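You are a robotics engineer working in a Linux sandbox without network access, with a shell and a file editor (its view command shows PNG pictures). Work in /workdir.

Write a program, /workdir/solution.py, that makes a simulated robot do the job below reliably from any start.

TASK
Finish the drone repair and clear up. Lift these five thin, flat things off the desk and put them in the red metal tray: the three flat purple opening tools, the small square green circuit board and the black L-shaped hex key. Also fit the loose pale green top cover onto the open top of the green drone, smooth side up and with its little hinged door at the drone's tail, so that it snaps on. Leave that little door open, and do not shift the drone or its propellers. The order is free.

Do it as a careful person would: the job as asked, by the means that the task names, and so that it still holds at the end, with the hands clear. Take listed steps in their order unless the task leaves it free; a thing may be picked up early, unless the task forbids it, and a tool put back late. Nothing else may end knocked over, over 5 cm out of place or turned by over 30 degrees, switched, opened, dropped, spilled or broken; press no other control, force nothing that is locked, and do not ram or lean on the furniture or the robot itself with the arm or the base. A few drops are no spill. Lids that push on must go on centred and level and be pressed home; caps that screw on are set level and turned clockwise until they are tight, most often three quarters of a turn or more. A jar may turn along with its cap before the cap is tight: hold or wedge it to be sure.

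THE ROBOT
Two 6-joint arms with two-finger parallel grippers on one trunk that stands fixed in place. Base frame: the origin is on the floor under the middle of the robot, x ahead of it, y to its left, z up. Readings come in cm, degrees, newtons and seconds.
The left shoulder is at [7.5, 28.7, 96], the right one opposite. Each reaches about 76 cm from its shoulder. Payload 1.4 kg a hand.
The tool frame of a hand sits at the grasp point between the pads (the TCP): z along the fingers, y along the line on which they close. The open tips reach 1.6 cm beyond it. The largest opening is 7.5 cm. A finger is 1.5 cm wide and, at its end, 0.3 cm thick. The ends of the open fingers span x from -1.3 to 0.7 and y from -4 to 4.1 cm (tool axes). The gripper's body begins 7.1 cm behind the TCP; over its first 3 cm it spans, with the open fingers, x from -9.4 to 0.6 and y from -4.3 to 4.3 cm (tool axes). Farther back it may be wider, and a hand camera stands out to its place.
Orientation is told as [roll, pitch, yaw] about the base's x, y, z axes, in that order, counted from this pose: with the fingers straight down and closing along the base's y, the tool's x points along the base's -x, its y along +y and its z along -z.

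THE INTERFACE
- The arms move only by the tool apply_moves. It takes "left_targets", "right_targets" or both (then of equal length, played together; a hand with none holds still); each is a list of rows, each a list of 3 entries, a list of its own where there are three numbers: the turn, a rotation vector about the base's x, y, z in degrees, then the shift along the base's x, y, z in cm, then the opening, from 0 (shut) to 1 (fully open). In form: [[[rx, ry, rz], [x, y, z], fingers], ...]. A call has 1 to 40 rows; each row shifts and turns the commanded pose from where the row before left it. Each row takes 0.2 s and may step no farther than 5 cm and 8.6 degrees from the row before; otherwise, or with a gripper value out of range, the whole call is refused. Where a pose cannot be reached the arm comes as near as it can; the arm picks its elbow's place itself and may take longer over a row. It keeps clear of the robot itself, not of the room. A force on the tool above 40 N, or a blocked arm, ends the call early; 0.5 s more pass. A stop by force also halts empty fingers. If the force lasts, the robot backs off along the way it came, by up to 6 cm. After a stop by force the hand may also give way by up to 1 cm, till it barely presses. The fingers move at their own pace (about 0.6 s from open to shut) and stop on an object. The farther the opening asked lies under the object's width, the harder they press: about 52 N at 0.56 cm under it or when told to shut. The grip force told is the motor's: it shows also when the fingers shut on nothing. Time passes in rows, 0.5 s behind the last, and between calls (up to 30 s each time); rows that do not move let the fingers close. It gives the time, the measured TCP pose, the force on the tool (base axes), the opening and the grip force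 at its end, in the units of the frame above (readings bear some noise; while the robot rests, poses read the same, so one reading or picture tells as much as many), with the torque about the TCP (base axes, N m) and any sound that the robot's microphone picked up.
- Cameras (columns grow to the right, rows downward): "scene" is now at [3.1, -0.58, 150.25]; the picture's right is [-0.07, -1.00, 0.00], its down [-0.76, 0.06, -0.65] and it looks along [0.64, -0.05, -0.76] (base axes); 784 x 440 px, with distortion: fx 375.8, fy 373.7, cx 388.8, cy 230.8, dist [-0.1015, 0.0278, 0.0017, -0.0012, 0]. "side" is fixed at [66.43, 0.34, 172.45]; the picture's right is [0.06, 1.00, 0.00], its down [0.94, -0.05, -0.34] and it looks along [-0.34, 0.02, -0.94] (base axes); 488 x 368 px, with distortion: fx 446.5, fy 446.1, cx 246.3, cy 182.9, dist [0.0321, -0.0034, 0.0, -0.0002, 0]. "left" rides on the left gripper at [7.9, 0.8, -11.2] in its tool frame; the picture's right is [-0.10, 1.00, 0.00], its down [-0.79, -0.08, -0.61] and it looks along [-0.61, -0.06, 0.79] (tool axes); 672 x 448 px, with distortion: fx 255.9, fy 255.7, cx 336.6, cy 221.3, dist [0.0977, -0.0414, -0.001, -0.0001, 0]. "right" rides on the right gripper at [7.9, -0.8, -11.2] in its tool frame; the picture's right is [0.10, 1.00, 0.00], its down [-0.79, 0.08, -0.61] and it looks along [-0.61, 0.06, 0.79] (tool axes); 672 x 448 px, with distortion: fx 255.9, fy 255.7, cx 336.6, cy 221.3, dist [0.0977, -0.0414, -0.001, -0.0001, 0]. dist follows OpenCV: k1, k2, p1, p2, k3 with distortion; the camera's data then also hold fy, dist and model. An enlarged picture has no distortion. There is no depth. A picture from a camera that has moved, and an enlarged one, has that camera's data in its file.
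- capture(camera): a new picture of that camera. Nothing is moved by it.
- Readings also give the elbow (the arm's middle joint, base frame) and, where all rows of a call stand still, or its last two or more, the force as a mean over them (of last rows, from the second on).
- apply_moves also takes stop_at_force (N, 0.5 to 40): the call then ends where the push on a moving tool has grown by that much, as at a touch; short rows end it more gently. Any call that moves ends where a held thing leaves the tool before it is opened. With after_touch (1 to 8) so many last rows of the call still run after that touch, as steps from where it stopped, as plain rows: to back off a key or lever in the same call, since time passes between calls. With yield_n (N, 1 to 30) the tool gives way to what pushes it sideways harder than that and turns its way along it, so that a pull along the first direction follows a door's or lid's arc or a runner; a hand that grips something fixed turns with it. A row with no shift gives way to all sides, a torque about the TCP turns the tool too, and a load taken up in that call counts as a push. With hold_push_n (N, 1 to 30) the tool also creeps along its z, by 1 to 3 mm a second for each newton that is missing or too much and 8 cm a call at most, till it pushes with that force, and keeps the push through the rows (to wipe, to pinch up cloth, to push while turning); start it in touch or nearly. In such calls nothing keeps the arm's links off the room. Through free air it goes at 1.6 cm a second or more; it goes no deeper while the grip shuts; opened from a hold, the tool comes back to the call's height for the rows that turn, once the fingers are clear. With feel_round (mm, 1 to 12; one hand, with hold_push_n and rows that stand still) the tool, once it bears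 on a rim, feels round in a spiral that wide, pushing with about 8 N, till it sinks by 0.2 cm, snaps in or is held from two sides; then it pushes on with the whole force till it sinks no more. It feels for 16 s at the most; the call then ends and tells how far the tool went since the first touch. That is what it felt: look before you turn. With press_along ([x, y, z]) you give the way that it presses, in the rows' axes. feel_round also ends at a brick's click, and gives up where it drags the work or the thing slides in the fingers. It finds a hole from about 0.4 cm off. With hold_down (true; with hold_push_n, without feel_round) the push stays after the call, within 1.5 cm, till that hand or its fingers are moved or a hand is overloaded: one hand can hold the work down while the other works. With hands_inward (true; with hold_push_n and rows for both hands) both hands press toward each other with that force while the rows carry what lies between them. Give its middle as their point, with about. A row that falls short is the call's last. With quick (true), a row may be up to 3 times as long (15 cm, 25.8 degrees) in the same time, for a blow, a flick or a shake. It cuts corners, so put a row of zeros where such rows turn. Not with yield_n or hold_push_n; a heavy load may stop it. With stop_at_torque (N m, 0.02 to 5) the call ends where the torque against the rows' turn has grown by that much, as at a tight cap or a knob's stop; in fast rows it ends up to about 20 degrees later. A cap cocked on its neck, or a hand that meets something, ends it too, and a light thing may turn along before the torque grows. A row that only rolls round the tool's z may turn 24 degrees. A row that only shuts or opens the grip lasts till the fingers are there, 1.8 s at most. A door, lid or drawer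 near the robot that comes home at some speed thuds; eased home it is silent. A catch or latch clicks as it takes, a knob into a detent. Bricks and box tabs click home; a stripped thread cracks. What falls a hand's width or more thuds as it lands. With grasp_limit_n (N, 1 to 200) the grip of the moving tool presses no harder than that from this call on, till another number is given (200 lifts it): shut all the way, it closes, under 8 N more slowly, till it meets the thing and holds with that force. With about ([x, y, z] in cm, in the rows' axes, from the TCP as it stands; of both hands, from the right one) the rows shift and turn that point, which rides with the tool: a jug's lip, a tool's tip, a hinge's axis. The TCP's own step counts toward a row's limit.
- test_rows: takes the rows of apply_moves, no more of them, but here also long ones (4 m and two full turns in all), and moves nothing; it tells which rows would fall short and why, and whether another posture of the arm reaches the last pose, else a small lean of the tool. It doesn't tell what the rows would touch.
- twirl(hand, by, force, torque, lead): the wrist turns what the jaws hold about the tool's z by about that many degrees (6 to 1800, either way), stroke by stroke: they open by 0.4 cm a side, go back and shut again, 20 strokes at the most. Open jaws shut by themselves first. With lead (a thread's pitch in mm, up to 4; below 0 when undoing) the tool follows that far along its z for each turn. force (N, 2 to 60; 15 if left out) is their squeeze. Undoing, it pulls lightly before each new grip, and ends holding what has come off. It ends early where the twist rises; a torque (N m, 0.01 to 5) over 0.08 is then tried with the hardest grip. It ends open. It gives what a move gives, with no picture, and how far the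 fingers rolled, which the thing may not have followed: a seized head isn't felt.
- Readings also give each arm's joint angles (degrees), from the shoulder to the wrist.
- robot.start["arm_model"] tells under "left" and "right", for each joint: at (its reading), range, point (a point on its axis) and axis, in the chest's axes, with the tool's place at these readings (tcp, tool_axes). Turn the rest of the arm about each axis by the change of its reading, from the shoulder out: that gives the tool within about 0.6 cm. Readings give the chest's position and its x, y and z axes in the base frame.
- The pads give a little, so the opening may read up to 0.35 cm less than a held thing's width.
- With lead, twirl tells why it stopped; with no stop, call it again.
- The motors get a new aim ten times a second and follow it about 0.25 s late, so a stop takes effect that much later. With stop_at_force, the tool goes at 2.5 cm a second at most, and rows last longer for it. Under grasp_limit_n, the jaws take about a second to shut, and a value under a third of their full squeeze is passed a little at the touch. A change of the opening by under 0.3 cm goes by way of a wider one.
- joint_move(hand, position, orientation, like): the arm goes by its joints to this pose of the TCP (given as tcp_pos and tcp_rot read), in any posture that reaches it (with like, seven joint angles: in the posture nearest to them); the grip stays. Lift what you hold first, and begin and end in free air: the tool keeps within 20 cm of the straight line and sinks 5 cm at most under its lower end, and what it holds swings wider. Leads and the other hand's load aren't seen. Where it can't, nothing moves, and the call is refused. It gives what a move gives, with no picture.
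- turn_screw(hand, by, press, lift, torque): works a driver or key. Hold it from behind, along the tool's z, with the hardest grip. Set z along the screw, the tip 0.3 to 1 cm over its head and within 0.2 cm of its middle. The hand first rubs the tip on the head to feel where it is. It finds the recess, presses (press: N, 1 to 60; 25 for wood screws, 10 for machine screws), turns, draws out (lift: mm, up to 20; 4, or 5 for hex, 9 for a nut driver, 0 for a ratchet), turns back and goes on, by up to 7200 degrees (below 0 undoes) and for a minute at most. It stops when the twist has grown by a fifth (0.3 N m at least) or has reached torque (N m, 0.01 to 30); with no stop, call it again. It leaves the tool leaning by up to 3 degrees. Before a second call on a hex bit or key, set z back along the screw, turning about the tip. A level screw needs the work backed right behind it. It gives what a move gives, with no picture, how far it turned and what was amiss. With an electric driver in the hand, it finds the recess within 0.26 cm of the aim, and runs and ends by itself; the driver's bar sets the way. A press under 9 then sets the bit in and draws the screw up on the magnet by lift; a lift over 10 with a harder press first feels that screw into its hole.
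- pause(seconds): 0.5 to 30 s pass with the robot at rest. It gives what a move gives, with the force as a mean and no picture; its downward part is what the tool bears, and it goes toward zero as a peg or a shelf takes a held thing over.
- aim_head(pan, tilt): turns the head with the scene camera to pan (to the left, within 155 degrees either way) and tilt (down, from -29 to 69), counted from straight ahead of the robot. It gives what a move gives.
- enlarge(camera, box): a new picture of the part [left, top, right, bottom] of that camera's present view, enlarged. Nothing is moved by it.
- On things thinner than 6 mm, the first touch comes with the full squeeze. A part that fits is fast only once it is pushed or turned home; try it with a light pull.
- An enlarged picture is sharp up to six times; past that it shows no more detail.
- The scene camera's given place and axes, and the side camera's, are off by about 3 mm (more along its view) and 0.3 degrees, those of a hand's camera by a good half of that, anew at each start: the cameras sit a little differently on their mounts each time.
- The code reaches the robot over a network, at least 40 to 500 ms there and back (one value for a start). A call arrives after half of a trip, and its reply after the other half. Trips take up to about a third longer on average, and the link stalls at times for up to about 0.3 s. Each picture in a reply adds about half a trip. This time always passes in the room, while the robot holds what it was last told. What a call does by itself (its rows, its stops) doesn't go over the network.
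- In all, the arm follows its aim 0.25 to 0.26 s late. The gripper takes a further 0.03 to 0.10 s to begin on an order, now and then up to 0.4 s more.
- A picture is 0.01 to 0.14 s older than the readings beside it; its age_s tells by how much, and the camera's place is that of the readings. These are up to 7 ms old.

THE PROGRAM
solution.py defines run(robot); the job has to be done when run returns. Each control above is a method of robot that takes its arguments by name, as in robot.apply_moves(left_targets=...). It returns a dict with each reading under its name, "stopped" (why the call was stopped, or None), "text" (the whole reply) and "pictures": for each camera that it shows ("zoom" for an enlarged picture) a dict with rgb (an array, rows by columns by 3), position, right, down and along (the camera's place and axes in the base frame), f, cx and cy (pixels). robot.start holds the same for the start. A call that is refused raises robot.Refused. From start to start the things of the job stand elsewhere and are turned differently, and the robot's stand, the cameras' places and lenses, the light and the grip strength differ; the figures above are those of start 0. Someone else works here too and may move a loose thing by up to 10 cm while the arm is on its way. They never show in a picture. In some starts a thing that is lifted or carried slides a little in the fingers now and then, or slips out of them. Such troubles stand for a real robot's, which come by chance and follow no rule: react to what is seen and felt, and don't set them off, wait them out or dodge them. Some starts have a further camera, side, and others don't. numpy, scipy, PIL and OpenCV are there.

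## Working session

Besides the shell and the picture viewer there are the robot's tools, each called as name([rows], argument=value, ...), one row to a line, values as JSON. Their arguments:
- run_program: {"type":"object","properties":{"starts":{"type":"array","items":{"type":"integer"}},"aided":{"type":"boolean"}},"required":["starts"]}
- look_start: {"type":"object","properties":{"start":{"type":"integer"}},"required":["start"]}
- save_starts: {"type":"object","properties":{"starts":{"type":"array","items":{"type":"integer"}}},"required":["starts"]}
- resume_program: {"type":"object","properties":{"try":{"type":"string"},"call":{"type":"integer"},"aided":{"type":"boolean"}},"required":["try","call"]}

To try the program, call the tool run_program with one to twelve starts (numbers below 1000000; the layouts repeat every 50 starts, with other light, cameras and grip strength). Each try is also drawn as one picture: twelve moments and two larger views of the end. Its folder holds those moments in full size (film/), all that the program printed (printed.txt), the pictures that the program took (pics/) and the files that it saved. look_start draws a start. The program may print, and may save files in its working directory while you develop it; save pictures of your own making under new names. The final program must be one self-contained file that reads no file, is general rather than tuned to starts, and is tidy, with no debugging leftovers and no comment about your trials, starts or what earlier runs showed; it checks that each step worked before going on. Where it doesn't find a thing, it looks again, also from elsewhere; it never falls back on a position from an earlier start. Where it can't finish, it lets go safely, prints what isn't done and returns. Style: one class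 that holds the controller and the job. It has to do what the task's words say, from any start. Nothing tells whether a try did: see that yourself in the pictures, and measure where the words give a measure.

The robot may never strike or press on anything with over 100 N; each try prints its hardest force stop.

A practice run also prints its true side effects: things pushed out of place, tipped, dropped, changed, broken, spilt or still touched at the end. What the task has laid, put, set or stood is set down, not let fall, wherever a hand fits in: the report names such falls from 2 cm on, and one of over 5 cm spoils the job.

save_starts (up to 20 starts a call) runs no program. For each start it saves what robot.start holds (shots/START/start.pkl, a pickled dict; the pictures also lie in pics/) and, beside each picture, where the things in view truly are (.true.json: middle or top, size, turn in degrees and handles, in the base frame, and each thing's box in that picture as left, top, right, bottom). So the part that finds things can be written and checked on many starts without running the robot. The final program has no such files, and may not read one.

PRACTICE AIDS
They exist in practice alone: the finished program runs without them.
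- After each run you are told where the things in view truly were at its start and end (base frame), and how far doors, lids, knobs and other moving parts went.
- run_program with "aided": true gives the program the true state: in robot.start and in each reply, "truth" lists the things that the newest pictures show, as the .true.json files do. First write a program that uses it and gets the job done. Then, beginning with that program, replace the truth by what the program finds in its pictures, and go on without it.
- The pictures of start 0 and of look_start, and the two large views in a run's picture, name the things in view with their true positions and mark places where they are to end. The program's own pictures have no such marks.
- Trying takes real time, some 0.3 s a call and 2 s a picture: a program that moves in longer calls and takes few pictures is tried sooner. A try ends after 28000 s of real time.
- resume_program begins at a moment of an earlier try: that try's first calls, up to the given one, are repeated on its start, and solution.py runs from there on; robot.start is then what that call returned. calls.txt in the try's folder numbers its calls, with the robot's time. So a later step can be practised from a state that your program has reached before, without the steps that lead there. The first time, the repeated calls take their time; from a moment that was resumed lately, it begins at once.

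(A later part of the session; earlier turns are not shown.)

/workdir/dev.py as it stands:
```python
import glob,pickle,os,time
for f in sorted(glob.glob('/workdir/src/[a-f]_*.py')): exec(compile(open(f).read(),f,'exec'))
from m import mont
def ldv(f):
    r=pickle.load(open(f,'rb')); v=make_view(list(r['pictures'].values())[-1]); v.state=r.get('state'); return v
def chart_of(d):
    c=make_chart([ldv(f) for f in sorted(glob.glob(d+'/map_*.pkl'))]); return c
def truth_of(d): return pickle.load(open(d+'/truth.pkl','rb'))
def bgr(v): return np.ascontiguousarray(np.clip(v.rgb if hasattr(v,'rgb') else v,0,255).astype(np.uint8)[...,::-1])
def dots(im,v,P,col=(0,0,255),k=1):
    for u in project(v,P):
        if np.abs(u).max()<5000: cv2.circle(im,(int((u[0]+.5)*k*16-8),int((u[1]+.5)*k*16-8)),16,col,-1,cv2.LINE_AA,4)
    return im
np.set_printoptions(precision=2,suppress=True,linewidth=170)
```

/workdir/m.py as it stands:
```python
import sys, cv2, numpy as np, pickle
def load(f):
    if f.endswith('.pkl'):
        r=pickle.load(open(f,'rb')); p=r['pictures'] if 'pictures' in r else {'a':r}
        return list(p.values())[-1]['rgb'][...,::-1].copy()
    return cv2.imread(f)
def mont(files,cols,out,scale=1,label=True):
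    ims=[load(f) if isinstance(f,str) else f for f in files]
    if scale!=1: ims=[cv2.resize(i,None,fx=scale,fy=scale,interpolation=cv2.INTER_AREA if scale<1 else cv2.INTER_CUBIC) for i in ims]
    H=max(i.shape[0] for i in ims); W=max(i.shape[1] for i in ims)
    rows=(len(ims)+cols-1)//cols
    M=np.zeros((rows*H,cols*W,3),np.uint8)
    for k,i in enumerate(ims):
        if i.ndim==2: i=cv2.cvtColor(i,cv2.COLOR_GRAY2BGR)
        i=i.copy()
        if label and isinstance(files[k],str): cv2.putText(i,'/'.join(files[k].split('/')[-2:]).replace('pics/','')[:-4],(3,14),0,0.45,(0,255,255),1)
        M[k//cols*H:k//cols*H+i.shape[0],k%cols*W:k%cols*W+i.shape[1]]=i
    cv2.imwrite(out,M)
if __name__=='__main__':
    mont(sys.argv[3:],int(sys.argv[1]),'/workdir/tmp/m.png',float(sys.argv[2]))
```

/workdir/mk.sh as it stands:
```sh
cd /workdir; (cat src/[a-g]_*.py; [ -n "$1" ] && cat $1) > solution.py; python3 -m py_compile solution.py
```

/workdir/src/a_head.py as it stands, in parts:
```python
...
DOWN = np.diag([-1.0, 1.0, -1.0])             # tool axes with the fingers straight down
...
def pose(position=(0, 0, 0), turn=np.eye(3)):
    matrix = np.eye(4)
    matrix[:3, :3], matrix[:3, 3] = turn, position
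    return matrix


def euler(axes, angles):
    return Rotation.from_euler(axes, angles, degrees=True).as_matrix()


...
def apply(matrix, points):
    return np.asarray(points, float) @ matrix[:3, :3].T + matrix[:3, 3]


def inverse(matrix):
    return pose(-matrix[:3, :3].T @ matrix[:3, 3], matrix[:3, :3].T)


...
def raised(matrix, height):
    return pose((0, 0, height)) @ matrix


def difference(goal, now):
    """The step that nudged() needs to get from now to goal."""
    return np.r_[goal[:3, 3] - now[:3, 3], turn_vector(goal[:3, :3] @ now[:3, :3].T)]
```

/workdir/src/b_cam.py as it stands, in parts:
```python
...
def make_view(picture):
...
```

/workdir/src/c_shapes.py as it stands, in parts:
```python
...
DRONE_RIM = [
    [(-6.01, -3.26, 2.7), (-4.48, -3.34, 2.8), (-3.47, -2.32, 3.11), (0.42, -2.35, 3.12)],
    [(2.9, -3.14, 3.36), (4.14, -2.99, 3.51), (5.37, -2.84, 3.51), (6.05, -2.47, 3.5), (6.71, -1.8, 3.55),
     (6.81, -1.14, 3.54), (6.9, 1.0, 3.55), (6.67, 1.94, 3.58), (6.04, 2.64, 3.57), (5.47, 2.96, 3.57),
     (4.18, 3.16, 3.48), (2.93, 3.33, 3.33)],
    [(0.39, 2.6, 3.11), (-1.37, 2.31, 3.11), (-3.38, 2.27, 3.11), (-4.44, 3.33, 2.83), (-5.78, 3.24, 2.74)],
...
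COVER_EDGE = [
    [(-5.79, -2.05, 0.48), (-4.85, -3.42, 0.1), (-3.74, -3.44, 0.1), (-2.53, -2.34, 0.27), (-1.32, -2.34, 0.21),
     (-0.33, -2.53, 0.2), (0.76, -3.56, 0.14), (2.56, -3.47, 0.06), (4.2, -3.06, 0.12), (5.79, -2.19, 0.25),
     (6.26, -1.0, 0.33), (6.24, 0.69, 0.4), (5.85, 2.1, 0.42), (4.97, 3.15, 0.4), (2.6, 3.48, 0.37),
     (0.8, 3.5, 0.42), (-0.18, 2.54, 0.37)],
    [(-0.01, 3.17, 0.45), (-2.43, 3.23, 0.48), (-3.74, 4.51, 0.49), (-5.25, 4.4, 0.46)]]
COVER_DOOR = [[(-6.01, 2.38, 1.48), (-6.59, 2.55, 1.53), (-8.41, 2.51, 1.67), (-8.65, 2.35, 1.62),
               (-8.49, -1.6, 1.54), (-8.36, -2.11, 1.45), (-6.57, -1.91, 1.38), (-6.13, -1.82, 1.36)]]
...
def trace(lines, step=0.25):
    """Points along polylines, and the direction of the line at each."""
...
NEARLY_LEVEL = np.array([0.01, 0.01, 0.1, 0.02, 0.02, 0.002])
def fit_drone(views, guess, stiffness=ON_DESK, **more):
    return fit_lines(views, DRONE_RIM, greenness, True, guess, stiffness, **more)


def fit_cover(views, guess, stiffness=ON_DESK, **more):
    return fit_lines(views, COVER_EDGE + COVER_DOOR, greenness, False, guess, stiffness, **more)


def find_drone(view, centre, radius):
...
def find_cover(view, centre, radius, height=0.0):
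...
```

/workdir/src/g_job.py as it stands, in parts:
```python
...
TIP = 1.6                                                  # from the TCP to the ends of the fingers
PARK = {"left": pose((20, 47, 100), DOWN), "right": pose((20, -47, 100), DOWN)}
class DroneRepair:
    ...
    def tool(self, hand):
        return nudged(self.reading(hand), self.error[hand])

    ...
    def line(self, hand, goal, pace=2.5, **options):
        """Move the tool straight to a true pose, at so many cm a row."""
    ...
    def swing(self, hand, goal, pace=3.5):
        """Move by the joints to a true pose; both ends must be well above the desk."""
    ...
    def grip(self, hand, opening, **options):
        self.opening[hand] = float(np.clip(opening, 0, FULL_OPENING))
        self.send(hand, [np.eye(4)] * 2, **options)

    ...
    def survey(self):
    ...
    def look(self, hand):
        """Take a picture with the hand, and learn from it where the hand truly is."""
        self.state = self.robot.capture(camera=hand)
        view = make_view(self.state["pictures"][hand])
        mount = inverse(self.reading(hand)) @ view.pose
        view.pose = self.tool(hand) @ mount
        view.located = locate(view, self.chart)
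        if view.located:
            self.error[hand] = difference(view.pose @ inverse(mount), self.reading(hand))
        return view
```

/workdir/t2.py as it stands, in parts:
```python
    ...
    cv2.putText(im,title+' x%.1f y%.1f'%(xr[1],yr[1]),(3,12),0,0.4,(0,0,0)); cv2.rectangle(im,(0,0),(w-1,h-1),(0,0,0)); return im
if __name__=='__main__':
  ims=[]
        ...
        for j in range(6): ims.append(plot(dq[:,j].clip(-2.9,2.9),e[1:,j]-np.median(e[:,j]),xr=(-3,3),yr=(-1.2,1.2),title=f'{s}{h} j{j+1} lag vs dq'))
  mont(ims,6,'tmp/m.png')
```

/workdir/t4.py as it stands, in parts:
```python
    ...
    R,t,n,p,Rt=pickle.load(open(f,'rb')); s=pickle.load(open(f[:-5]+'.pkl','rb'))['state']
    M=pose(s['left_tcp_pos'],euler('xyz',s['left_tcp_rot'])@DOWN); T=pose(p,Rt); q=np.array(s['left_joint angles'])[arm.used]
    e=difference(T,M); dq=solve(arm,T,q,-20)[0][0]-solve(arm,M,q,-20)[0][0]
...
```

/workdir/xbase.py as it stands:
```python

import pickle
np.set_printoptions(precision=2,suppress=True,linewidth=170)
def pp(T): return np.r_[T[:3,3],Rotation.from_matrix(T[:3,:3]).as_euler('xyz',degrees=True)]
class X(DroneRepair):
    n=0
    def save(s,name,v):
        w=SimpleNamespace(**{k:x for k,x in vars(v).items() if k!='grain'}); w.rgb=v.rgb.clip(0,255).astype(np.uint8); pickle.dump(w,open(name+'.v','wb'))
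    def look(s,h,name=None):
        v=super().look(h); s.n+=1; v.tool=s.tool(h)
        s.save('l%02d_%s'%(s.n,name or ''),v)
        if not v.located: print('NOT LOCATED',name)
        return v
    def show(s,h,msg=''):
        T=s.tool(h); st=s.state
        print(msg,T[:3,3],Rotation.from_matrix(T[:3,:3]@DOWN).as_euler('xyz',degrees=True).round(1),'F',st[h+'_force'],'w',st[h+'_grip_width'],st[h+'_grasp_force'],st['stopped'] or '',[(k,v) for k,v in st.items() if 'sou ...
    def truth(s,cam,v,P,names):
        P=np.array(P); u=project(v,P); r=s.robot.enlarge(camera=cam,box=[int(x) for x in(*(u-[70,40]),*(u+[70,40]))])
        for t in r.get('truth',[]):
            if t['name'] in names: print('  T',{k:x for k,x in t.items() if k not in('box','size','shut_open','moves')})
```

```bash
cd /workdir && python3 - <<'E'
s=open('src/g_job.py').read()
s=s.replace('''        self.state = self.robot.capture(camera=hand)
        view = make_view(self.state["pictures"][hand])
''','''        view = make_view(self.robot.capture(camera=hand)["pictures"][hand])
''')
open('src/g_job.py','w').write(s)
import pickle,numpy as np
from dev import *
import glob
ms=[]
for f in sorted(glob.glob('runs/005_start16/[cd]_*.pkl')):
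    v=ldv(f); s=v.state; M=pose(s['left_tcp_pos'],euler('xyz',s['left_tcp_rot'])@DOWN); ms.append(inverse(M)@v.pose)
print(np.array([difference(m,ms[0]) for m in ms]).std(0), list(pickle.load(open(f,'rb'))))
E
sh mk.sh tmp/x.py
```

```text
[0.03 0.02 0.03 0.09 0.04 0.04] ['stopped', 'text', 'taken', 'truth', 'pictures', 'state']
```

run_program(starts=[8], aided=true)

```text
start 8: the program ran to its end; ended at 96 s after 54 calls; force stops 0; side effects: none; picture: runs/009_start8/film.png
truly, at the start (base frame, cm): hex key middle [38.6, -29.5, 75.2], turned -158.0 degrees; red battery tray top [49.1, -8.5, 75.2], turned -95.0 degrees; wide opening wedge middle [54.5, -24.1, 75.2], turned 155.0 degrees; pry tool middle [39.9, -9.2, 75.2], turned -2.0 degrees; steel case opener middle [43.8, -36.1, 75.2], turned 61.0 degrees; spare motor board middle [43.1, -44.9, 75.1], turned 11.0 degrees; camera drone middle [44.7, 9.9, 77.0], turned 162.0 degrees; front right second propeller blade middle [32.0, 8.5, 80.1], turned to -0.0 degrees (shut 0.0, open 360.0); front right first propeller blade middle [35.0, 5.6, 80.1], turned to -0.0 degrees (shut 0.0, open 360.0); front right motor middle [35.2, 8.1, 79.5], turned to 0.0 degrees (shut 0.0, open 360.0); front right drone arm middle [36.6, 8.2, 78.1], turned to 0.0 degrees (shut 0.0, open 100.0); drone camera middle [43.2, 3.6, 77.1], turned to 0.0 degrees (shut 0.0, open -85.0); rear right first propeller blade middle [37.5, 17.9, 78.0], turned to 0.0 degrees (shut 0.0, open 360.0); rear right second propeller blade middle [35.2, 21.6, 78.0], turned to -0.0 degrees (shut 0.0, open 360.0); front left second propeller blade middle [49.9, 5.4, 80.2], turned to 0.0 degrees (shut 0.0, open 360.0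); rear right motor middle [38.4, 20.4, 77.4], turned to 0.0 degrees (shut 0.0, open 360.0)
truly, at the end (base frame, cm): hex key middle [38.6, -29.5, 75.2], turned -158.0 degrees; red battery tray top [49.1, -8.5, 75.2], turned -95.0 degrees; wide opening wedge middle [54.5, -24.1, 75.2], turned 155.0 degrees; pry tool middle [39.9, -9.2, 75.2], turned -2.0 degrees; steel case opener middle [43.8, -36.1, 75.2], turned 61.0 degrees; spare motor board middle [43.1, -44.9, 75.1], turned 11.0 degrees; camera drone middle [44.1, 9.9, 77.0], turned 163.0 degrees; rear right second propeller blade middle [34.5, 21.5, 78.0], turned to -0.4 degrees (shut 0.0, open 360.0); screw of the rear right second propeller blade middle [36.9, 20.2, 78.1], turned 159.0 degrees; screw of the rear right first propeller blade middle [37.8, 20.4, 78.1], turned 159.0 degrees; rear right motor middle [37.7, 20.4, 77.4], turned to -0.0 degrees (shut 0.0, open 360.0); rear right first propeller blade middle [36.9, 17.8, 78.0], turned to 0.9 degrees (shut 0.0, open 360.0); rear right drone arm middle [39.3, 18.6, 76.5], turned to 0.0 degrees (shut 0.0, open 100.0); front right second propeller blade middle [31.5, 8.4, 80.1], turned to -0.4 degrees (shut 0.0, open 360.0)
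truly, parts that move: front right second propeller blade turns from 0 (shut) to 360 (open) degrees: -0 at the start, -0.4 to -0 on the way, -0.4 at the end; front right first propeller blade turns from 0 (shut) to 360 (open) degrees: -0 at the start, -0 to -0 on the way, -0 at the end; front right motor turns from 0 (shut) to 360 (open) degrees: 0 at the start, 0 to 0 on the way, 0 at the end; front right drone arm turns from 0 (shut) to 100 (open) degrees: 0 at the start, 0 to 0.9 on the way, 0.9 at the end; drone camera turns from 0 (shut) to -85 (open) degrees: 0 at the start, 0 to 0.1 on the way, 0.1 at the end; rear right first propeller blade turns from 0 (shut) to 360 (open) degrees: 0 at the start, 0 to 0.9 on the way, 0.9 at the end; rear right second propeller blade turns from 0 (shut) to 360 (open) degrees: -0 at the start, -0.4 to -0 on the way, -0.4 at the end; front left second propeller blade turns from 0 (shut) to 360 (open) degrees: 0 at the start, -0.5 to 0 on the way, -0.5 at the end
.93  74.96  -0.03  -0.12 -88.02] 0.9590163934426229 goal [47.62 26.34 76.61]
low [47.49 26.43 79.05] [ 0.3  0.  92. ] F [2.3, -1.0, 0.8] w 7.2 0.0  
lower [47.59 26.08 77.46] [ 0.2  0.3 91.7] F [-4.0, 0.8, 2.2] w 7.2 0.1  
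down [47.72 26.36 76.33] [-0.1  0.3 92. ] F [-0.9, 0.4, 4.1] w 7.2 0.2  
shut [47.59 26.28 76.33] [ 0.1  0.3 91.8] F [-0.3, -0.3, 2.5] w 5.37 26.2  
C [ 47.59  24.95  74.95  -1.5   -0.63 -87.22] 0.6810344827586207
up [48.04 26.37 83.22] [-0.6  0.2 91.9] F [-0.3, 0.6, -3.7] w 5.36 25.4  
slip [0.04 0.   0.04 0.   0.19 0.01] 0.6896551724137931
up2.0 [45.22 10.63 81.08] [ 0.8  1.8 73.4] F [0.2, -0.9, 2.1] w 5.36 26.3  
    rel [ 0.34 -0.06  4.75 -2.35 -2.42 -0.02] 69
up1.2 [45.26 10.58 80.48] [ 0.6  1.8 73.4] F [-0.3, -0.1, 3.0] w 5.36 25.4  
    rel [ 0.38 -0.01  4.14 -2.2  -2.41 -0.08] 72
up0.7 [45.28 10.6  79.78] [ 0.6  1.8 73.5] F [4.0, -0.3, 1.6] w 5.36 26.1  
    rel [ 0.35  0.02  3.44 -2.16 -2.37  0.03] 63
up0.3 [45.37 10.38 79.51] [ 0.2  2.3 73.4] F [1.0, 0.3, 2.0] w 5.36 26.0  
    rel [ 0.55  0.17  3.18 -1.78 -2.85 -0.02] 67
up0.0 [45.33 10.35 79.47] [ 0.3  2.3 73.5] F [3.4, -1.5, 3.8] w 5.36 25.4  
    rel [ 0.59  0.13  3.14 -1.84 -2.88  0.01] 68
up-0.5 [45.31 10.35 79.44] [ 0.2  2.4 73.6] F [2.3, -0.7, 6.3] w 5.36 26.2  
    rel [ 0.6   0.12  3.12 -1.81 -3.03  0.11] 67
up-1.0 [45.29 10.38 79.39] [ 0.2  2.6 73.5] F [3.3, 0.6, 6.4] w 5.36 25.3  
    rel [ 0.58  0.09  3.07 -1.77 -3.14  0.09] 67
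up-1.5 [45.29 10.35 79.39] [ 0.2  2.6 73.6] F [2.5, 0.8, 9.1] w 5.36 25.8  
    rel [ 0.6   0.11  3.07 -1.77 -3.18  0.13] 71
up-2.5 [45.32 10.35 79.38] [ 0.2  2.7 73.6] F [3.4, 0.4, 14.4] w 5.36 25.9  
    rel [ 0.6   0.13  3.06 -1.74 -3.31  0.14] 69
up-3.5 [45.35 10.35 79.4 ] [ 0.1  3.  73.7] F [2.0, 1.2, 17.3] w 5.36 25.9  
    rel [ 0.6   0.16  3.09 -1.69 -3.54  0.23] 69
up-4.5 [45.29 10.34 79.4 ] [-0.   3.6 73.8] F [0.1, 1.7, 21.3] w 5.36 25.7  
    rel [ 0.64  0.12  3.11 -1.57 -4.24  0.32] 68
0
right_joint angles: [-43.1, -4.9, 0.0, 104.5, 80.6, 90.4, -43.0]
right_elbow: [5.85, -29.74, 122.27]
left joints allow a turn about the tool's z of: [220.0, -20.0]
chest position: [-0.02, -0.0, 96.0]
chest axes: [[1.0, 0.0, 0.0003], [0.0, 1.0, 0.0], [-0.0003, 0.0, 1.0]]
head pan, tilt: [0.1, 58.0]
open [45.89 10.01 79.49] [-1.5  4.2 73.9] F [1.4, 3.0, 19.2] w 6.99 0.0  
after [  0.86  -0.33   3.67 -11.19  -5.84   3.69] 0.616822429906542
  T {'name': 'camera drone', 'centre': [44.1, 9.9, 77.0], 'yaw': 163.0, 'tilt': 0, 'foot_top_z': [75.0, 79.0]}
```

```bash
cd /workdir && cat > sv.py <<'E'
from dev import *
import sys
def lv(f):
    v=pickle.load(open(f,'rb')); v.rgb=v.rgb.astype(np.float32); return v
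if __name__=='__main__':
    ims=[]
    for f in sys.argv[3:]:
        im=bgr(lv(f)); cv2.putText(im,os.path.basename(f),(3,14),0,0.5,(0,255,255)); ims.append(im)
    mont(ims,int(sys.argv[1]),'tmp/m.png',float(sys.argv[2]))
E
cd runs/009_start8; head -8 printed.txt; ls *.v; cd ../..; python3 sv.py 3 0.95 runs/009_start8/l{03,05,06,11,17,18}*.v
```

```text
D [  44.84    9.6    74.99   -0.06   -0.14 -105.76] 0.9747899159663865 C [ 47.3   24.91  74.99  -0.01  -0.14 -87.79] 0.9099099099099099
D [  44.91    9.62   74.96    0.1     0.08 -105.58] 0.7815126050420168
C [ 47.28  24.92  74.98  -0.03  -0.13 -88.02] 0.9172932330827067
C [ 47.27  24.93  74.96  -0.03  -0.12 -88.02] 0.9590163934426229 goal [47.62 26.34 76.61]
low [47.49 26.43 79.05] [ 0.3  0.  92. ] F [2.3, -1.0, 0.8] w 7.2 0.0  
lower [47.59 26.08 77.46] [ 0.2  0.3 91.7] F [-4.0, 0.8, 2.2] w 7.2 0.1  
down [47.72 26.36 76.33] [-0.1  0.3 92. ] F [-0.9, 0.4, 4.1] w 7.2 0.2  
shut [47.59 26.28 76.33] [ 0.1  0.3 91.8] F [-0.3, -0.3, 2.5] w 5.37 26.2  
chart.v
l01_drone.v
l02_hover.v
l03_low.v
l04_down.v
l05_shut.v
l06_up.v
l07_up2.0.v
l08_up1.2.v
l09_up0.7.v
l10_up0.3.v
l11_up0.0.v
l12_up-0.5.v
l13_up-1.0.v
l14_up-1.5.v
l15_up-2.5.v
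l16_up-3.5.v
l17_up-4.5.v
l18_after.v
```

View /workdir/tmp/m.png

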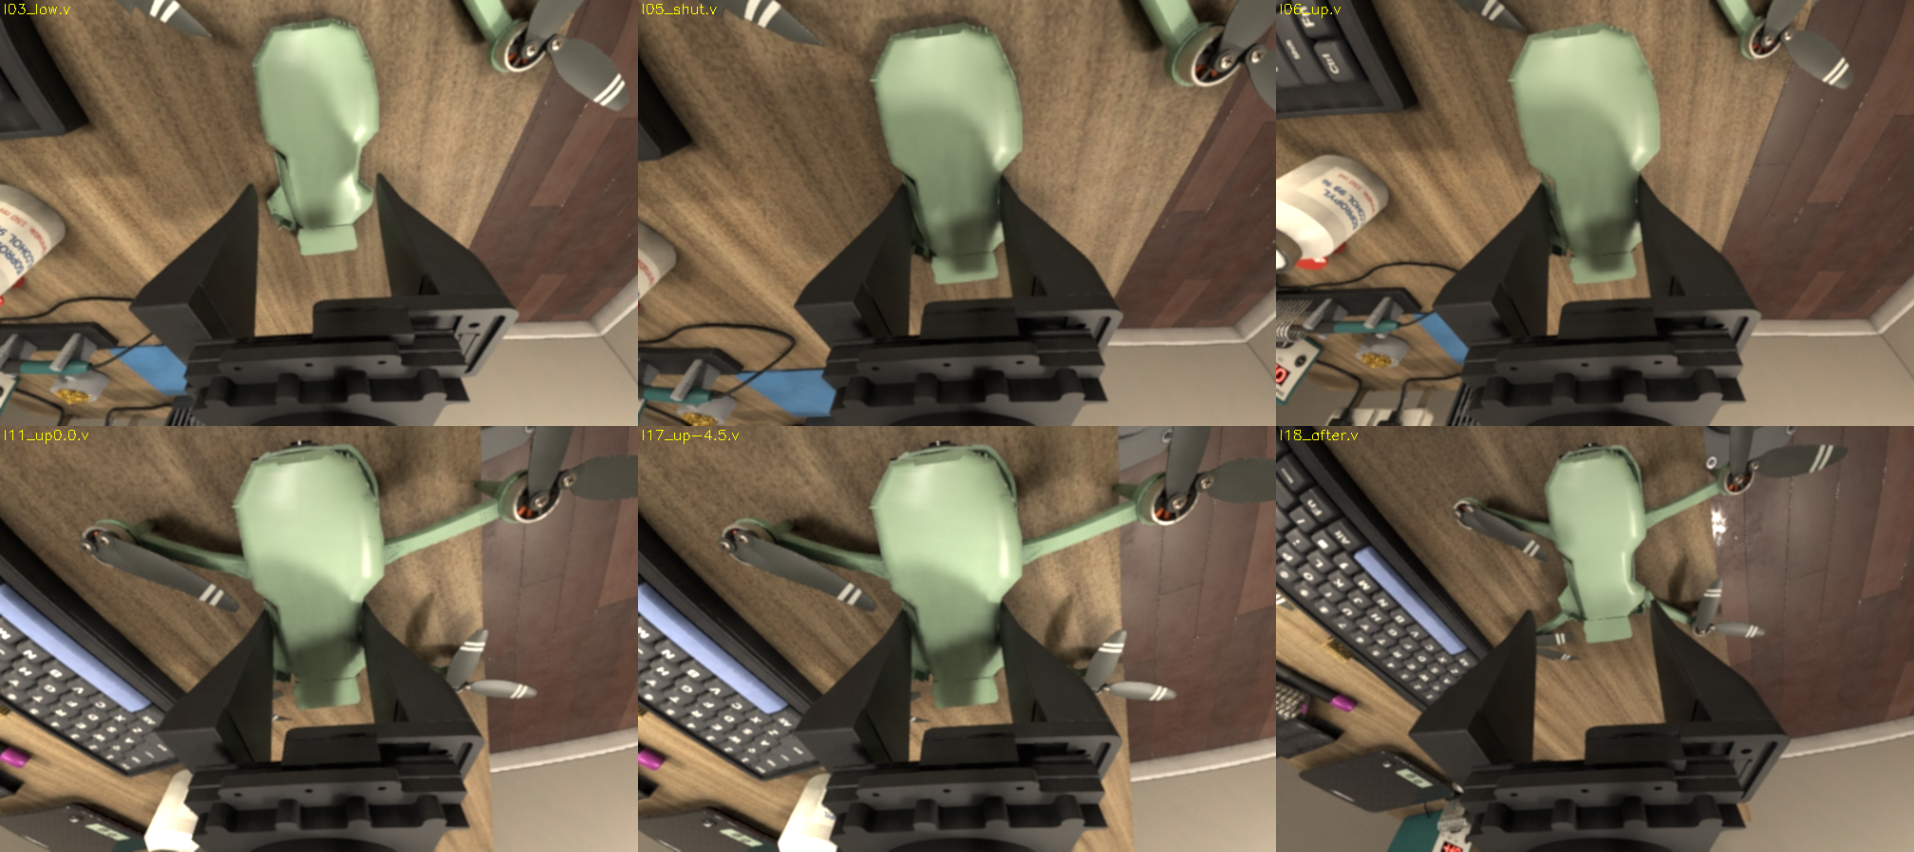

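```bash
cd /workdir && cat > t5.py <<'E'
from sv import *
def pp(T): return np.r_[T[:3,3],Rotation.from_matrix(T[:3,:3]).as_euler('xyz',degrees=True)]
def fp(a): return pose(a[:3],euler('xyz',a[3:]))
def ov(v,items,box=(220,0,460,300),k=3):
    im=cv2.resize(bgr(v),None,fx=k,fy=k,interpolation=cv2.INTER_CUBIC)
    for T,L,col in items: dots(im,v,apply(T,trace(L)[0]),col,k)
    return im[box[1]*k:box[3]*k,box[0]*k:box[2]*k]
if __name__=='__main__':
    g=lambda n:lv(glob.glob(f'runs/009_start8/l{n:02d}*.v')[0])
    D=fp([44.91,9.62,74.96,0.1,0.08,-105.58]); C2=fp([47.59,24.95,74.95,-1.5,-0.63,-87.22]); H=inverse(g(5).tool)@C2
    R=(0,0,255);Y=(0,255,255)
    ims=[ov(g(1),[(D,DRONE_RIM,R)]),ov(g(6),[(g(6).tool@H,COVER_EDGE+COVER_DOOR,Y)]),ov(g(11),[(D,DRONE_RIM,R),(g(11).tool@H,COVER_EDGE+COVER_DOOR,Y)])]
    mont(ims,3,'tmp/m.png',0.9)
E
python3 t5.py
```

```text
(no output)
```

View /workdir/tmp/m.png

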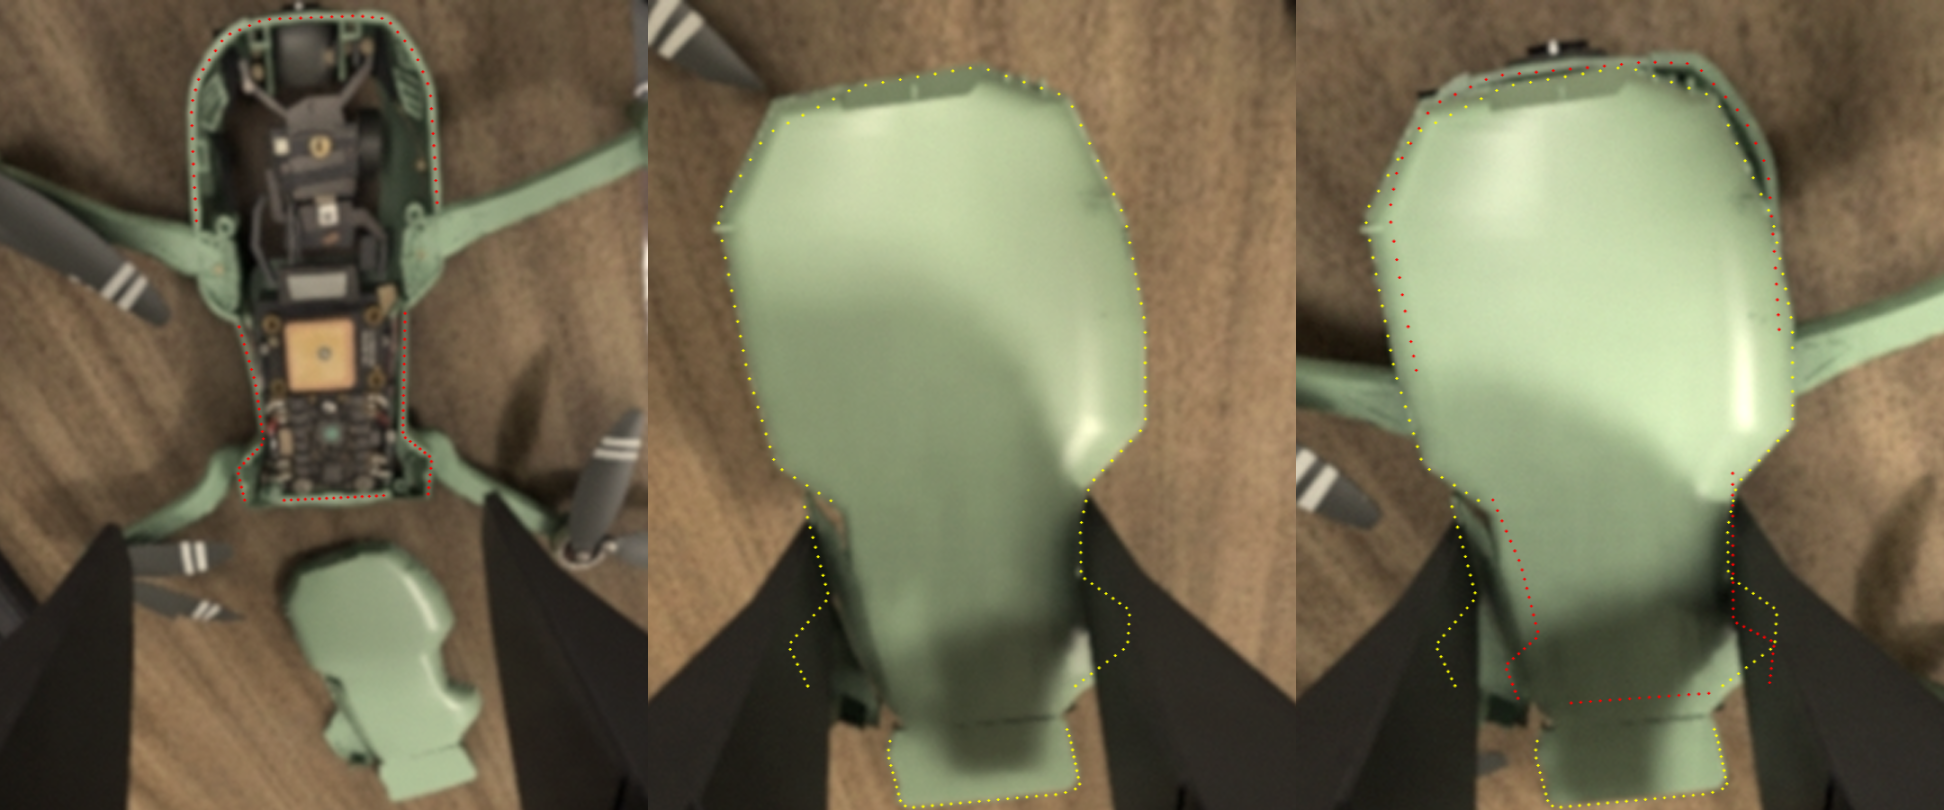

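```bash
cd /workdir && sed -i 's/(5.85, 2.1, 0.42)/(6.05, 2.3, 0.42)/' src/c_shapes.py && python3 - <<'E'
s=open('xbase.py').read()
s=s.replace("[(k,v) for k,v in st.items() if 'sound' in k or 'heard' in k] or '')","s.extra())")
s=s.replace("    def truth(","""    def extra(s):
        return [(k,v) for k,v in s.state.items() if not k.startswith(('left','right','chest','head p','stopped','text','truth','pictures')) and k!='t'] or ''
    def send(s,*a,**k):
        super().send(*a,**k)
        if s.extra(): print('   EXTRA',s.extra())
    def settle(s,h,goal,tol=0.08,n=4):
        for i in range(n):
            s.line(h,goal,1)
            if np.linalg.norm(difference(goal,s.tool(h))[:3])<tol: break
    def truth(""")
open('xbase.py','w').write(s)
E
cat > x7.py <<'E'
def run(robot):
    s=X(robot); h='left'
    for k in PARK: s.swing(k,PARK[k])
    s.survey(); s.save('chart',s.chart)
    D,qd=find_drone(s.chart,(47,15),28); C,qc=find_cover(s.chart,(47,25),28)
    G=pose((-1.4,0.4,TIP),euler('z',180)@DOWN)
    s.swing(h,raised(D@G,9)); v1=s.look(h,'drone'); D,qd=fit_drone([v1],D,NEARLY_LEVEL); print('D',pp(D),qd)
    s.swing(h,raised(C@G,9)); v=s.look(h,'hover'); C,qc=fit_cover([v],C)
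    s.opening[h]=7.2
    s.line(h,raised(C@G,2.5)); v=s.look(h,'low'); C,qc=fit_cover([v],C)
    s.line(h,raised(C@G,0.8),1)
    s.line(h,raised(C@G,-0.6),0.5); s.look(h,'down'); s.show(h,'down'); z0=s.tool(h)[2,3]
    g=C@G; g[2,3]=z0+0.42; s.settle(h,g); s.look(h,'raised'); s.show(h,'raised')
    s.grip(h,0,grasp_limit_n=25); v=s.look(h,'shut'); s.show(h,'shut'); C2,qc=fit_cover([v],C,NEARLY_LEVEL); print('C',pp(C2),qc)
    H=inverse(s.tool(h))@C2
    s.line(h,raised(s.tool(h),7)); v=s.look(h,'up'); s.show(h,'up')
    C3,qc=fit_cover([v],s.tool(h)@H,NEARLY_LEVEL*.3); H2=inverse(s.tool(h))@C3; print('slip',difference(H2,H),qc); H=H2
    for dx,dy in((0.55,-0.1),(0.1,-0.1),(-0.4,-0.1),(-0.9,-0.1),(1.0,-0.1)):
        SEAT=pose((dx,dy,2.85),euler('xy',[-2,-2.6]))
        goal=D@SEAT@inverse(H)
        s.line(h,raised(goal,2.5)); v=s.look(h,'over')
        s.line(h,raised(goal,1.2),1); s.settle(h,raised(goal,0.6)); s.line(h,raised(goal,-0.3),0.4)
        for d in(0,3.0):
            if d: s.send(h,[pose((0,0,-z)) for z in np.linspace(0,d,6)])
            v=s.look(h,'p'); Cn,q=fit_cover([v],s.tool(h)@H,NEARLY_LEVEL*.3,reaches=(.15,.1,.1)); print(dx,dy,'rel',pp(inverse(D)@s.tool(h)@H),'seen',pp(inverse(D)@Cn),s.state[h+'_force'])
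        s.send(h,[pose((0,0,z)) for z in np.linspace(0,3.2,6)])
        s.line(h,raised(s.tool(h),1.2),1)
        if s.state[h+'_force'][2]<-6: print('stuck'); break
    s.show(h,'end')
E
cat xbase.py x7.py > tmp/x.py; sh mk.sh tmp/x.py
```

```text
(no output)
```

run_program(starts=[8], aided=true)

```text
start 8: the program ran to its end; ended at 162 s after 93 calls; force stops 0; side effects: drone cover is still touched; picture: runs/010_start8/film.png
truly, at the start (base frame, cm): hex key middle [38.6, -29.5, 75.2], turned -158.0 degrees; red battery tray top [49.1, -8.5, 75.2], turned -95.0 degrees; wide opening wedge middle [54.5, -24.1, 75.2], turned 155.0 degrees; pry tool middle [39.9, -9.2, 75.2], turned -2.0 degrees; steel case opener middle [43.8, -36.1, 75.2], turned 61.0 degrees; spare motor board middle [43.1, -44.9, 75.1], turned 11.0 degrees; camera drone middle [44.7, 9.9, 77.0], turned 162.0 degrees; front right second propeller blade middle [32.0, 8.5, 80.1], turned to -0.0 degrees (shut 0.0, open 360.0); front right first propeller blade middle [35.0, 5.6, 80.1], turned to -0.0 degrees (shut 0.0, open 360.0); front right motor middle [35.2, 8.1, 79.5], turned to 0.0 degrees (shut 0.0, open 360.0); front right drone arm middle [36.6, 8.2, 78.1], turned to 0.0 degrees (shut 0.0, open 100.0); drone camera middle [43.2, 3.6, 77.1], turned to 0.0 degrees (shut 0.0, open -85.0); rear right first propeller blade middle [37.5, 17.9, 78.0], turned to 0.0 degrees (shut 0.0, open 360.0); rear right second propeller blade middle [35.2, 21.6, 78.0], turned to -0.0 degrees (shut 0.0, open 360.0); front left second propeller blade middle [49.9, 5.4, 80.2], turned to 0.0 degrees (shut 0.0, open 360.0); rear right motor middle [38.4, 20.4, 77.4],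 turned to 0.0 degrees (shut 0.0, open 360.0)
truly, at the end (base frame, cm): hex key middle [38.6, -29.5, 75.2], turned -158.0 degrees; red battery tray top [49.1, -8.5, 75.2], turned -95.0 degrees; wide opening wedge middle [54.5, -24.1, 75.2], turned 155.0 degrees; pry tool middle [39.9, -9.2, 75.2], turned -2.0 degrees; steel case opener middle [43.8, -36.1, 75.2], turned 61.0 degrees; spare motor board middle [43.1, -44.9, 75.1], turned 11.0 degrees; camera drone middle [44.6, 9.6, 77.0], turned 162.0 degrees; drone top cover middle [45.1, 8.6, 80.7], turned 159.0 degrees; battery door middle [47.3, 15.3, 81.1], turned to 0.1 degrees (shut 75.0, open 0.0); front left second propeller blade middle [49.8, 5.1, 80.2], turned to -0.0 degrees (shut 0.0, open 360.0); front left first propeller blade middle [50.6, 4.7, 80.0], turned to -0.1 degrees (shut 0.0, open 360.0); drone camera middle [43.1, 3.3, 77.1], turned to 0.1 degrees (shut 0.0, open -85.0); front left drone arm middle [50.8, 3.8, 78.1], turned to 0.1 degrees (shut 0.0, open 100.0); screw of the front left second propeller blade middle [51.4, 2.7, 80.3], turned 158.0 degrees; front left motor middle [52.0, 2.9, 79.5], turned to 0.0 degrees (shut 0.0, open 360.0); front right drone arm middle [36.5, 8.0, 78.1], turned to 0.0 degrees (shut 0.0, open 100.0)
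truly, parts that move: front right second propeller blade turns from 0 (shut) to 360 (open) degrees: -0 at the start, -0 to -0 on the way, -0 at the end; front right first propeller blade turns from 0 (shut) to 360 (open) degrees: -0 at the start, -0 to -0 on the way, -0 at the end; front right motor turns from 0 (shut) to 360 (open) degrees: 0 at the start, 0 to 0 on the way, 0 at the end; front right drone arm turns from 0 (shut) to 100 (open) degrees: 0 at the start, 0 to 0.2 on the way, 0 at the end; drone camera turns from 0 (shut) to -85 (open) degrees: 0 at the start, 0 to 0.1 on the way, 0.1 at the end; rear right first propeller blade turns from 0 (shut) to 360 (open) degrees: 0 at the start, 0 to 0 on the way, 0 at the end; rear right second propeller blade turns from 0 (shut) to 360 (open) degrees: -0 at the start, -0 to -0 on the way, -0 at the end; front left second propeller blade turns from 0 (shut) to 360 (open) degrees: 0 at the start, 0 to 0 on the way, -0 at the end
D [  44.86    9.6    74.93   -0.11   -0.09 -105.6 ] 0.8067226890756303
down [47.77 26.45 76.33] [ 0.1  0.2 92. ] F [2.7, 0.2, 4.0] w 7.19 0.1  
raised [47.59 26.37 76.67] [-0.   0.2 92. ] F [0.7, -0.1, -2.6] w 7.19 0.0  
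shut [47.88 26.35 77.37] [-0.6  0.5 92.3] F [5.5, 0.8, -0.1] w 4.3 26.0  
C [ 47.65  25.02  74.58  -0.1   -1.59 -79.61] 0.25862068965517243
up [47.74 26.45 83.55] [-0.4  0.3 92.6] F [-4.4, -0.9, -1.3] w 4.28 25.9  
slip [ 0.24 -0.25  0.45 -0.82  9.36  3.99] 0.38461538461538464
0.55 -0.1 rel [ 0.74 -0.04  2.91 -1.65 -2.65 -0.26] seen [ 0.74 -0.08  3.17  5.79  0.77 -0.26] [-0.8, 0.8, 1.8]
0.55 -0.1 rel [ 0.67 -0.01  2.15 -1.41 -2.59 -0.41] seen [ 0.77 -0.04  2.58 -3.67 -5.84 -1.23] [-1.1, 0.7, 11.4]
0.1 -0.1 rel [ 0.06 -0.12  2.68 -2.12 -2.6   0.3 ] seen [ 0.22 -0.17  2.7  -8.44 -8.24 -0.74] [-0.6, 0.6, 1.2]
0.1 -0.1 rel [ 0.19  0.05  2.2  -1.69 -2.89 -0.15] seen [ 0.27  0.04  2.01 -6.48 -8.97 -1.49] [0.0, 0.3, 12.2]
-0.4 -0.1 rel [-0.55 -0.09  2.73 -2.01 -2.32 -0.02] seen [-0.5   0.02  3.39 -3.9  -1.33 -2.68] [1.3, -0.5, 0.2]
-0.4 -0.1 rel [-0.64  0.03  2.11 -1.53 -2.53 -0.21] seen [-0.66 -0.01  2.17 -3.14 -2.93  1.04] [2.1, -0.4, 10.9]
-0.9 -0.1 rel [-1.   -0.13  2.31 -1.82 -2.62  0.39] seen [-0.84 -0.13  2.52 -6.82 -8.68 -1.39] [-2.1, 0.1, 3.0]
-0.9 -0.1 rel [-0.98  0.11  1.94 -1.34 -3.13  0.07] seen [-0.79  0.13  2.1  -6.62 -8.99 -2.62] [-0.8, 0.3, 11.8]
1.0 -0.1 rel [ 1.02 -0.01  2.77 -1.77 -2.36  0.05] seen [ 1.18  0.02  2.92 -5.85 -8.42 -2.08] [-0.2, 1.9, 1.6]
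1.0 -0.1 rel [ 1.05  0.12  2.18 -1.44 -2.39  0.13] seen [ 1.17  0.13  2.37 -5.62 -5.75 -2.14] [1.9, 0.0, 12.4]
end [45.14  9.55 82.68] [-0.4 -7.7 70.3] F [1.5, 0.0, -2.3] w 4.26 25.5
```

```bash
cd /workdir && cat > x8.py <<'E'
def run(robot):
    s=X(robot); h='left'
    for k in PARK: s.swing(k,PARK[k])
    s.survey(); s.save('chart',s.chart)
    D,qd=find_drone(s.chart,(47,15),28); C,qc=find_cover(s.chart,(47,25),28)
    G=pose((-1.4,0.4,TIP),euler('z',180)@DOWN)
    s.swing(h,raised(D@G,9)); v1=s.look(h,'drone'); D,qd=fit_drone([v1],D,NEARLY_LEVEL); print('D',pp(D),qd)
    s.swing(h,raised(C@G,9)); v=s.look(h,'hover'); C,qc=fit_cover([v],C)
    s.opening[h]=7.2
    s.line(h,raised(C@G,2.5)); v=s.look(h,'low'); C,qc=fit_cover([v],C)
    s.line(h,raised(C@G,0.8),1)
    s.line(h,raised(C@G,-0.6),0.5)
    s.grip(h,0,grasp_limit_n=25); v=s.look(h,'shut'); s.show(h,'shut'); C2,qc=fit_cover([v],C,NEARLY_LEVEL)
    H=inverse(s.tool(h))@C2
    s.line(h,raised(s.tool(h),7)); v=s.look(h,'up')
    C3,qc=fit_cover([v],s.tool(h)@H,NEARLY_LEVEL*.3); H2=inverse(s.tool(h))@C3; print('slip',difference(H2,H),qc); H=H2
    SEAT=pose((0.55,-0.05,3.1),euler('xy',[-2,-2.6]))
    goal=D@SEAT@inverse(H)
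    s.line(h,raised(goal,2.5)); v=s.look(h,'over')
    s.line(h,raised(goal,1.0),1); s.settle(h,raised(goal,0.4)); s.settle(h,raised(goal,0.1),n=2)
    v=s.look(h,'p'); print('rel',pp(inverse(D)@s.tool(h)@H),s.state[h+'_force'])
    s.grip(h,6.3); s.show(h,'open')
    def see(n):
        v=s.look(h,n); Cn,q=fit_cover([v],D@SEAT,NEARLY_LEVEL*.3); print(n,'seen',pp(inverse(D)@Cn),'%.2f'%q); return v
    def truth():
        for t in robot.capture(camera=h)['truth']:
            if t['name'] in('camera drone','drone top cover','battery door'): print('  T',t['name'],t['centre'],t.get('yaw'),t.get('tilt'),t.get('axis'),t.get('pivot'))
    see('released')
    s.line(h,raised(s.tool(h),5)); see('after'); truth()
    s.grip(h,1.5)
    P=D@pose((0.3,0,4.5+TIP),euler('z',180)@DOWN)
    s.line(h,raised(P,1.0)); s.line(h,P,0.5); s.look(h,'touch'); s.show(h,'touch')
    for i in range(7):
        s.send(h,[pose((0,0,-z)) for z in np.linspace(0,1.2,4)]); s.look(h,'press'); print('press',pp(inverse(D)@s.tool(h)),s.state[h+'_force'],s.state['stopped'])
    s.send(h,[pose((0,0,z)) for z in np.linspace(0,8.4,8)])
    s.line(h,raised(s.tool(h),3)); s.grip(h,7.5); see('end'); truth()
E
cat xbase.py x8.py > tmp/x.py; sh mk.sh tmp/x.py
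```

```text
(no output)
```

run_program(starts=[8], aided=true)

```text
start 8: the program ran to its end; ended at 104 s after 62 calls; force stops 0; side effects: none; picture: runs/011_start8/film.png
truly, at the start (base frame, cm): hex key middle [38.6, -29.5, 75.2], turned -158.0 degrees; red battery tray top [49.1, -8.5, 75.2], turned -95.0 degrees; wide opening wedge middle [54.5, -24.1, 75.2], turned 155.0 degrees; pry tool middle [39.9, -9.2, 75.2], turned -2.0 degrees; steel case opener middle [43.8, -36.1, 75.2], turned 61.0 degrees; spare motor board middle [43.1, -44.9, 75.1], turned 11.0 degrees; camera drone middle [44.7, 9.9, 77.0], turned 162.0 degrees; front right second propeller blade middle [32.0, 8.5, 80.1], turned to -0.0 degrees (shut 0.0, open 360.0); front right first propeller blade middle [35.0, 5.6, 80.1], turned to -0.0 degrees (shut 0.0, open 360.0); front right motor middle [35.2, 8.1, 79.5], turned to 0.0 degrees (shut 0.0, open 360.0); front right drone arm middle [36.6, 8.2, 78.1], turned to 0.0 degrees (shut 0.0, open 100.0); drone camera middle [43.2, 3.6, 77.1], turned to 0.0 degrees (shut 0.0, open -85.0); rear right first propeller blade middle [37.5, 17.9, 78.0], turned to 0.0 degrees (shut 0.0, open 360.0); rear right second propeller blade middle [35.2, 21.6, 78.0], turned to -0.0 degrees (shut 0.0, open 360.0); front left second propeller blade middle [49.9, 5.4, 80.2], turned to 0.0 degrees (shut 0.0, open 360.0); rear right motor middle [38.4, 20.4, 77.4], turned to 0.0 degrees (shut 0.0, open 360.0)
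truly, at the end (base frame, cm): hex key middle [38.6, -29.5, 75.2], turned -158.0 degrees; red battery tray top [49.1, -8.5, 75.2], turned -95.0 degrees; wide opening wedge middle [54.5, -24.1, 75.2], turned 155.0 degrees; pry tool middle [39.9, -9.2, 75.2], turned -2.0 degrees; steel case opener middle [43.8, -36.1, 75.2], turned 61.0 degrees; spare motor board middle [43.1, -44.9, 75.1], turned 11.0 degrees; camera drone middle [45.5, 8.9, 77.0], turned 162.0 degrees; drone top cover middle [45.7, 8.2, 78.7], turned 162.0 degrees; battery door middle [47.6, 15.0, 79.1], turned to 0.1 degrees (shut 75.0, open 0.0); front left second propeller blade middle [50.8, 4.4, 80.2], turned to -0.1 degrees (shut 0.0, open 360.0); front left first propeller blade middle [51.6, 4.0, 80.0], turned to -0.0 degrees (shut 0.0, open 360.0); drone camera middle [44.1, 2.6, 77.1], turned to 0.1 degrees (shut 0.0, open -85.0); front right drone arm middle [37.5, 7.2, 78.1], turned to 0.0 degrees (shut 0.0, open 100.0); screw of the front right first propeller blade middle [36.2, 7.0, 80.2], turned 159.0 degrees; front right motor middle [36.0, 7.1, 79.5], turned to -0.0 degrees (shut 0.0, open 360.0); screw of the front right second propeller blade middle [35.4, 6.6, 80.2], turned 159.0 degrees
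truly, parts that move: front right second propeller blade turns from 0 (shut) to 360 (open) degrees: -0 at the start, -0 to -0 on the way, -0 at the end; front right first propeller blade turns from 0 (shut) to 360 (open) degrees: -0 at the start, -0 to -0 on the way, -0 at the end; front right motor turns from 0 (shut) to 360 (open) degrees: 0 at the start, 0 to 0 on the way, -0 at the end; front right drone arm turns from 0 (shut) to 100 (open) degrees: 0 at the start, 0 to 0.1 on the way, 0 at the end; drone camera turns from 0 (shut) to -85 (open) degrees: 0 at the start, 0 to 0.1 on the way, 0.1 at the end; rear right first propeller blade turns from 0 (shut) to 360 (open) degrees: 0 at the start, 0 to 0 on the way, 0 at the end; rear right second propeller blade turns from 0 (shut) to 360 (open) degrees: -0 at the start, -0 to -0 on the way, -0 at the end; front left second propeller blade turns from 0 (shut) to 360 (open) degrees: 0 at the start, -0.1 to 0 on the way, -0.1 at the end
D [  44.88    9.59   74.94    0.1    -0.32 -105.64] 0.8067226890756303
shut [47.64 26.26 76.34] [ 0.1  0.4 92. ] F [-1.5, -0.9, 1.1] w 5.41 25.8  
slip [-0.05 -0.08 -0.07  0.13  0.08 -0.11] 0.6724137931034483
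rel [ 0.69 -0.02  3.3  -1.65 -2.95 -0.39] [4.7, -1.8, 0.4]
open [45.04 10.18 79.48] [ 0.4  3.9 73. ] F [-1.3, 0.1, 0.1] w 6.29 0.1  
released seen [ 0.73 -0.09  3.1  -2.29 -3.77 -0.37] 0.74
after seen [ 0.73 -0.08  3.18 -2.35 -3.2  -0.39] 0.84
  T camera drone [44.7, 9.9, 77.0] 162.0 0 None None
  T drone top cover [44.9, 9.2, 78.7] 162.0 1 None None
  T battery door [46.8, 16.0, 79.1] None None [-0.96, 0.28, 0.0] [44.6, 15.1, 79.0]
   EXTRA [('heard', 'snap')]
touch [44.62  9.55 80.77] [ 0.5  0.5 74.5] F [2.3, -0.3, 3.1] w 1.51 0.1  [('heard', 'snap')]
press [  0.19  -0.22   5.83 179.39  -0.29   0.12] [-0.3, 0.3, 7.8] None
press [  0.22  -0.21   5.85 179.48  -0.48   0.12] [1.2, 1.5, 12.0] None
press [  0.28  -0.21   5.82 179.6   -0.63   0.14] [0.1, 1.8, 16.7] None
press [  0.26  -0.15   5.82 179.7   -1.46   0.23] [-2.3, 4.8, 21.6] None
press [  0.29  -0.07   5.81 179.8   -1.79   0.15] [-6.1, 6.7, 25.9] None
press [   0.85    0.74    5.77 -178.63   -3.78    0.  ] [-5.3, 5.9, 28.6] None
press [   0.9     0.82    5.81 -178.47   -4.      0.09] [-7.3, 6.1, 31.4] None
   EXTRA [('heard', 'pop')]
end seen [ 0.93  0.38  2.86 -6.65 -1.39  0.36] 0.14
  T camera drone [45.5, 8.9, 77.0] 162.0 0 None None
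  T drone top cover [45.7, 8.2, 78.7] 162.0 1 None None
  T battery door [47.6, 15.0, 79.1] None None [-0.96, 0.27, 0.01] [45.3, 14.1, 79.0]
```

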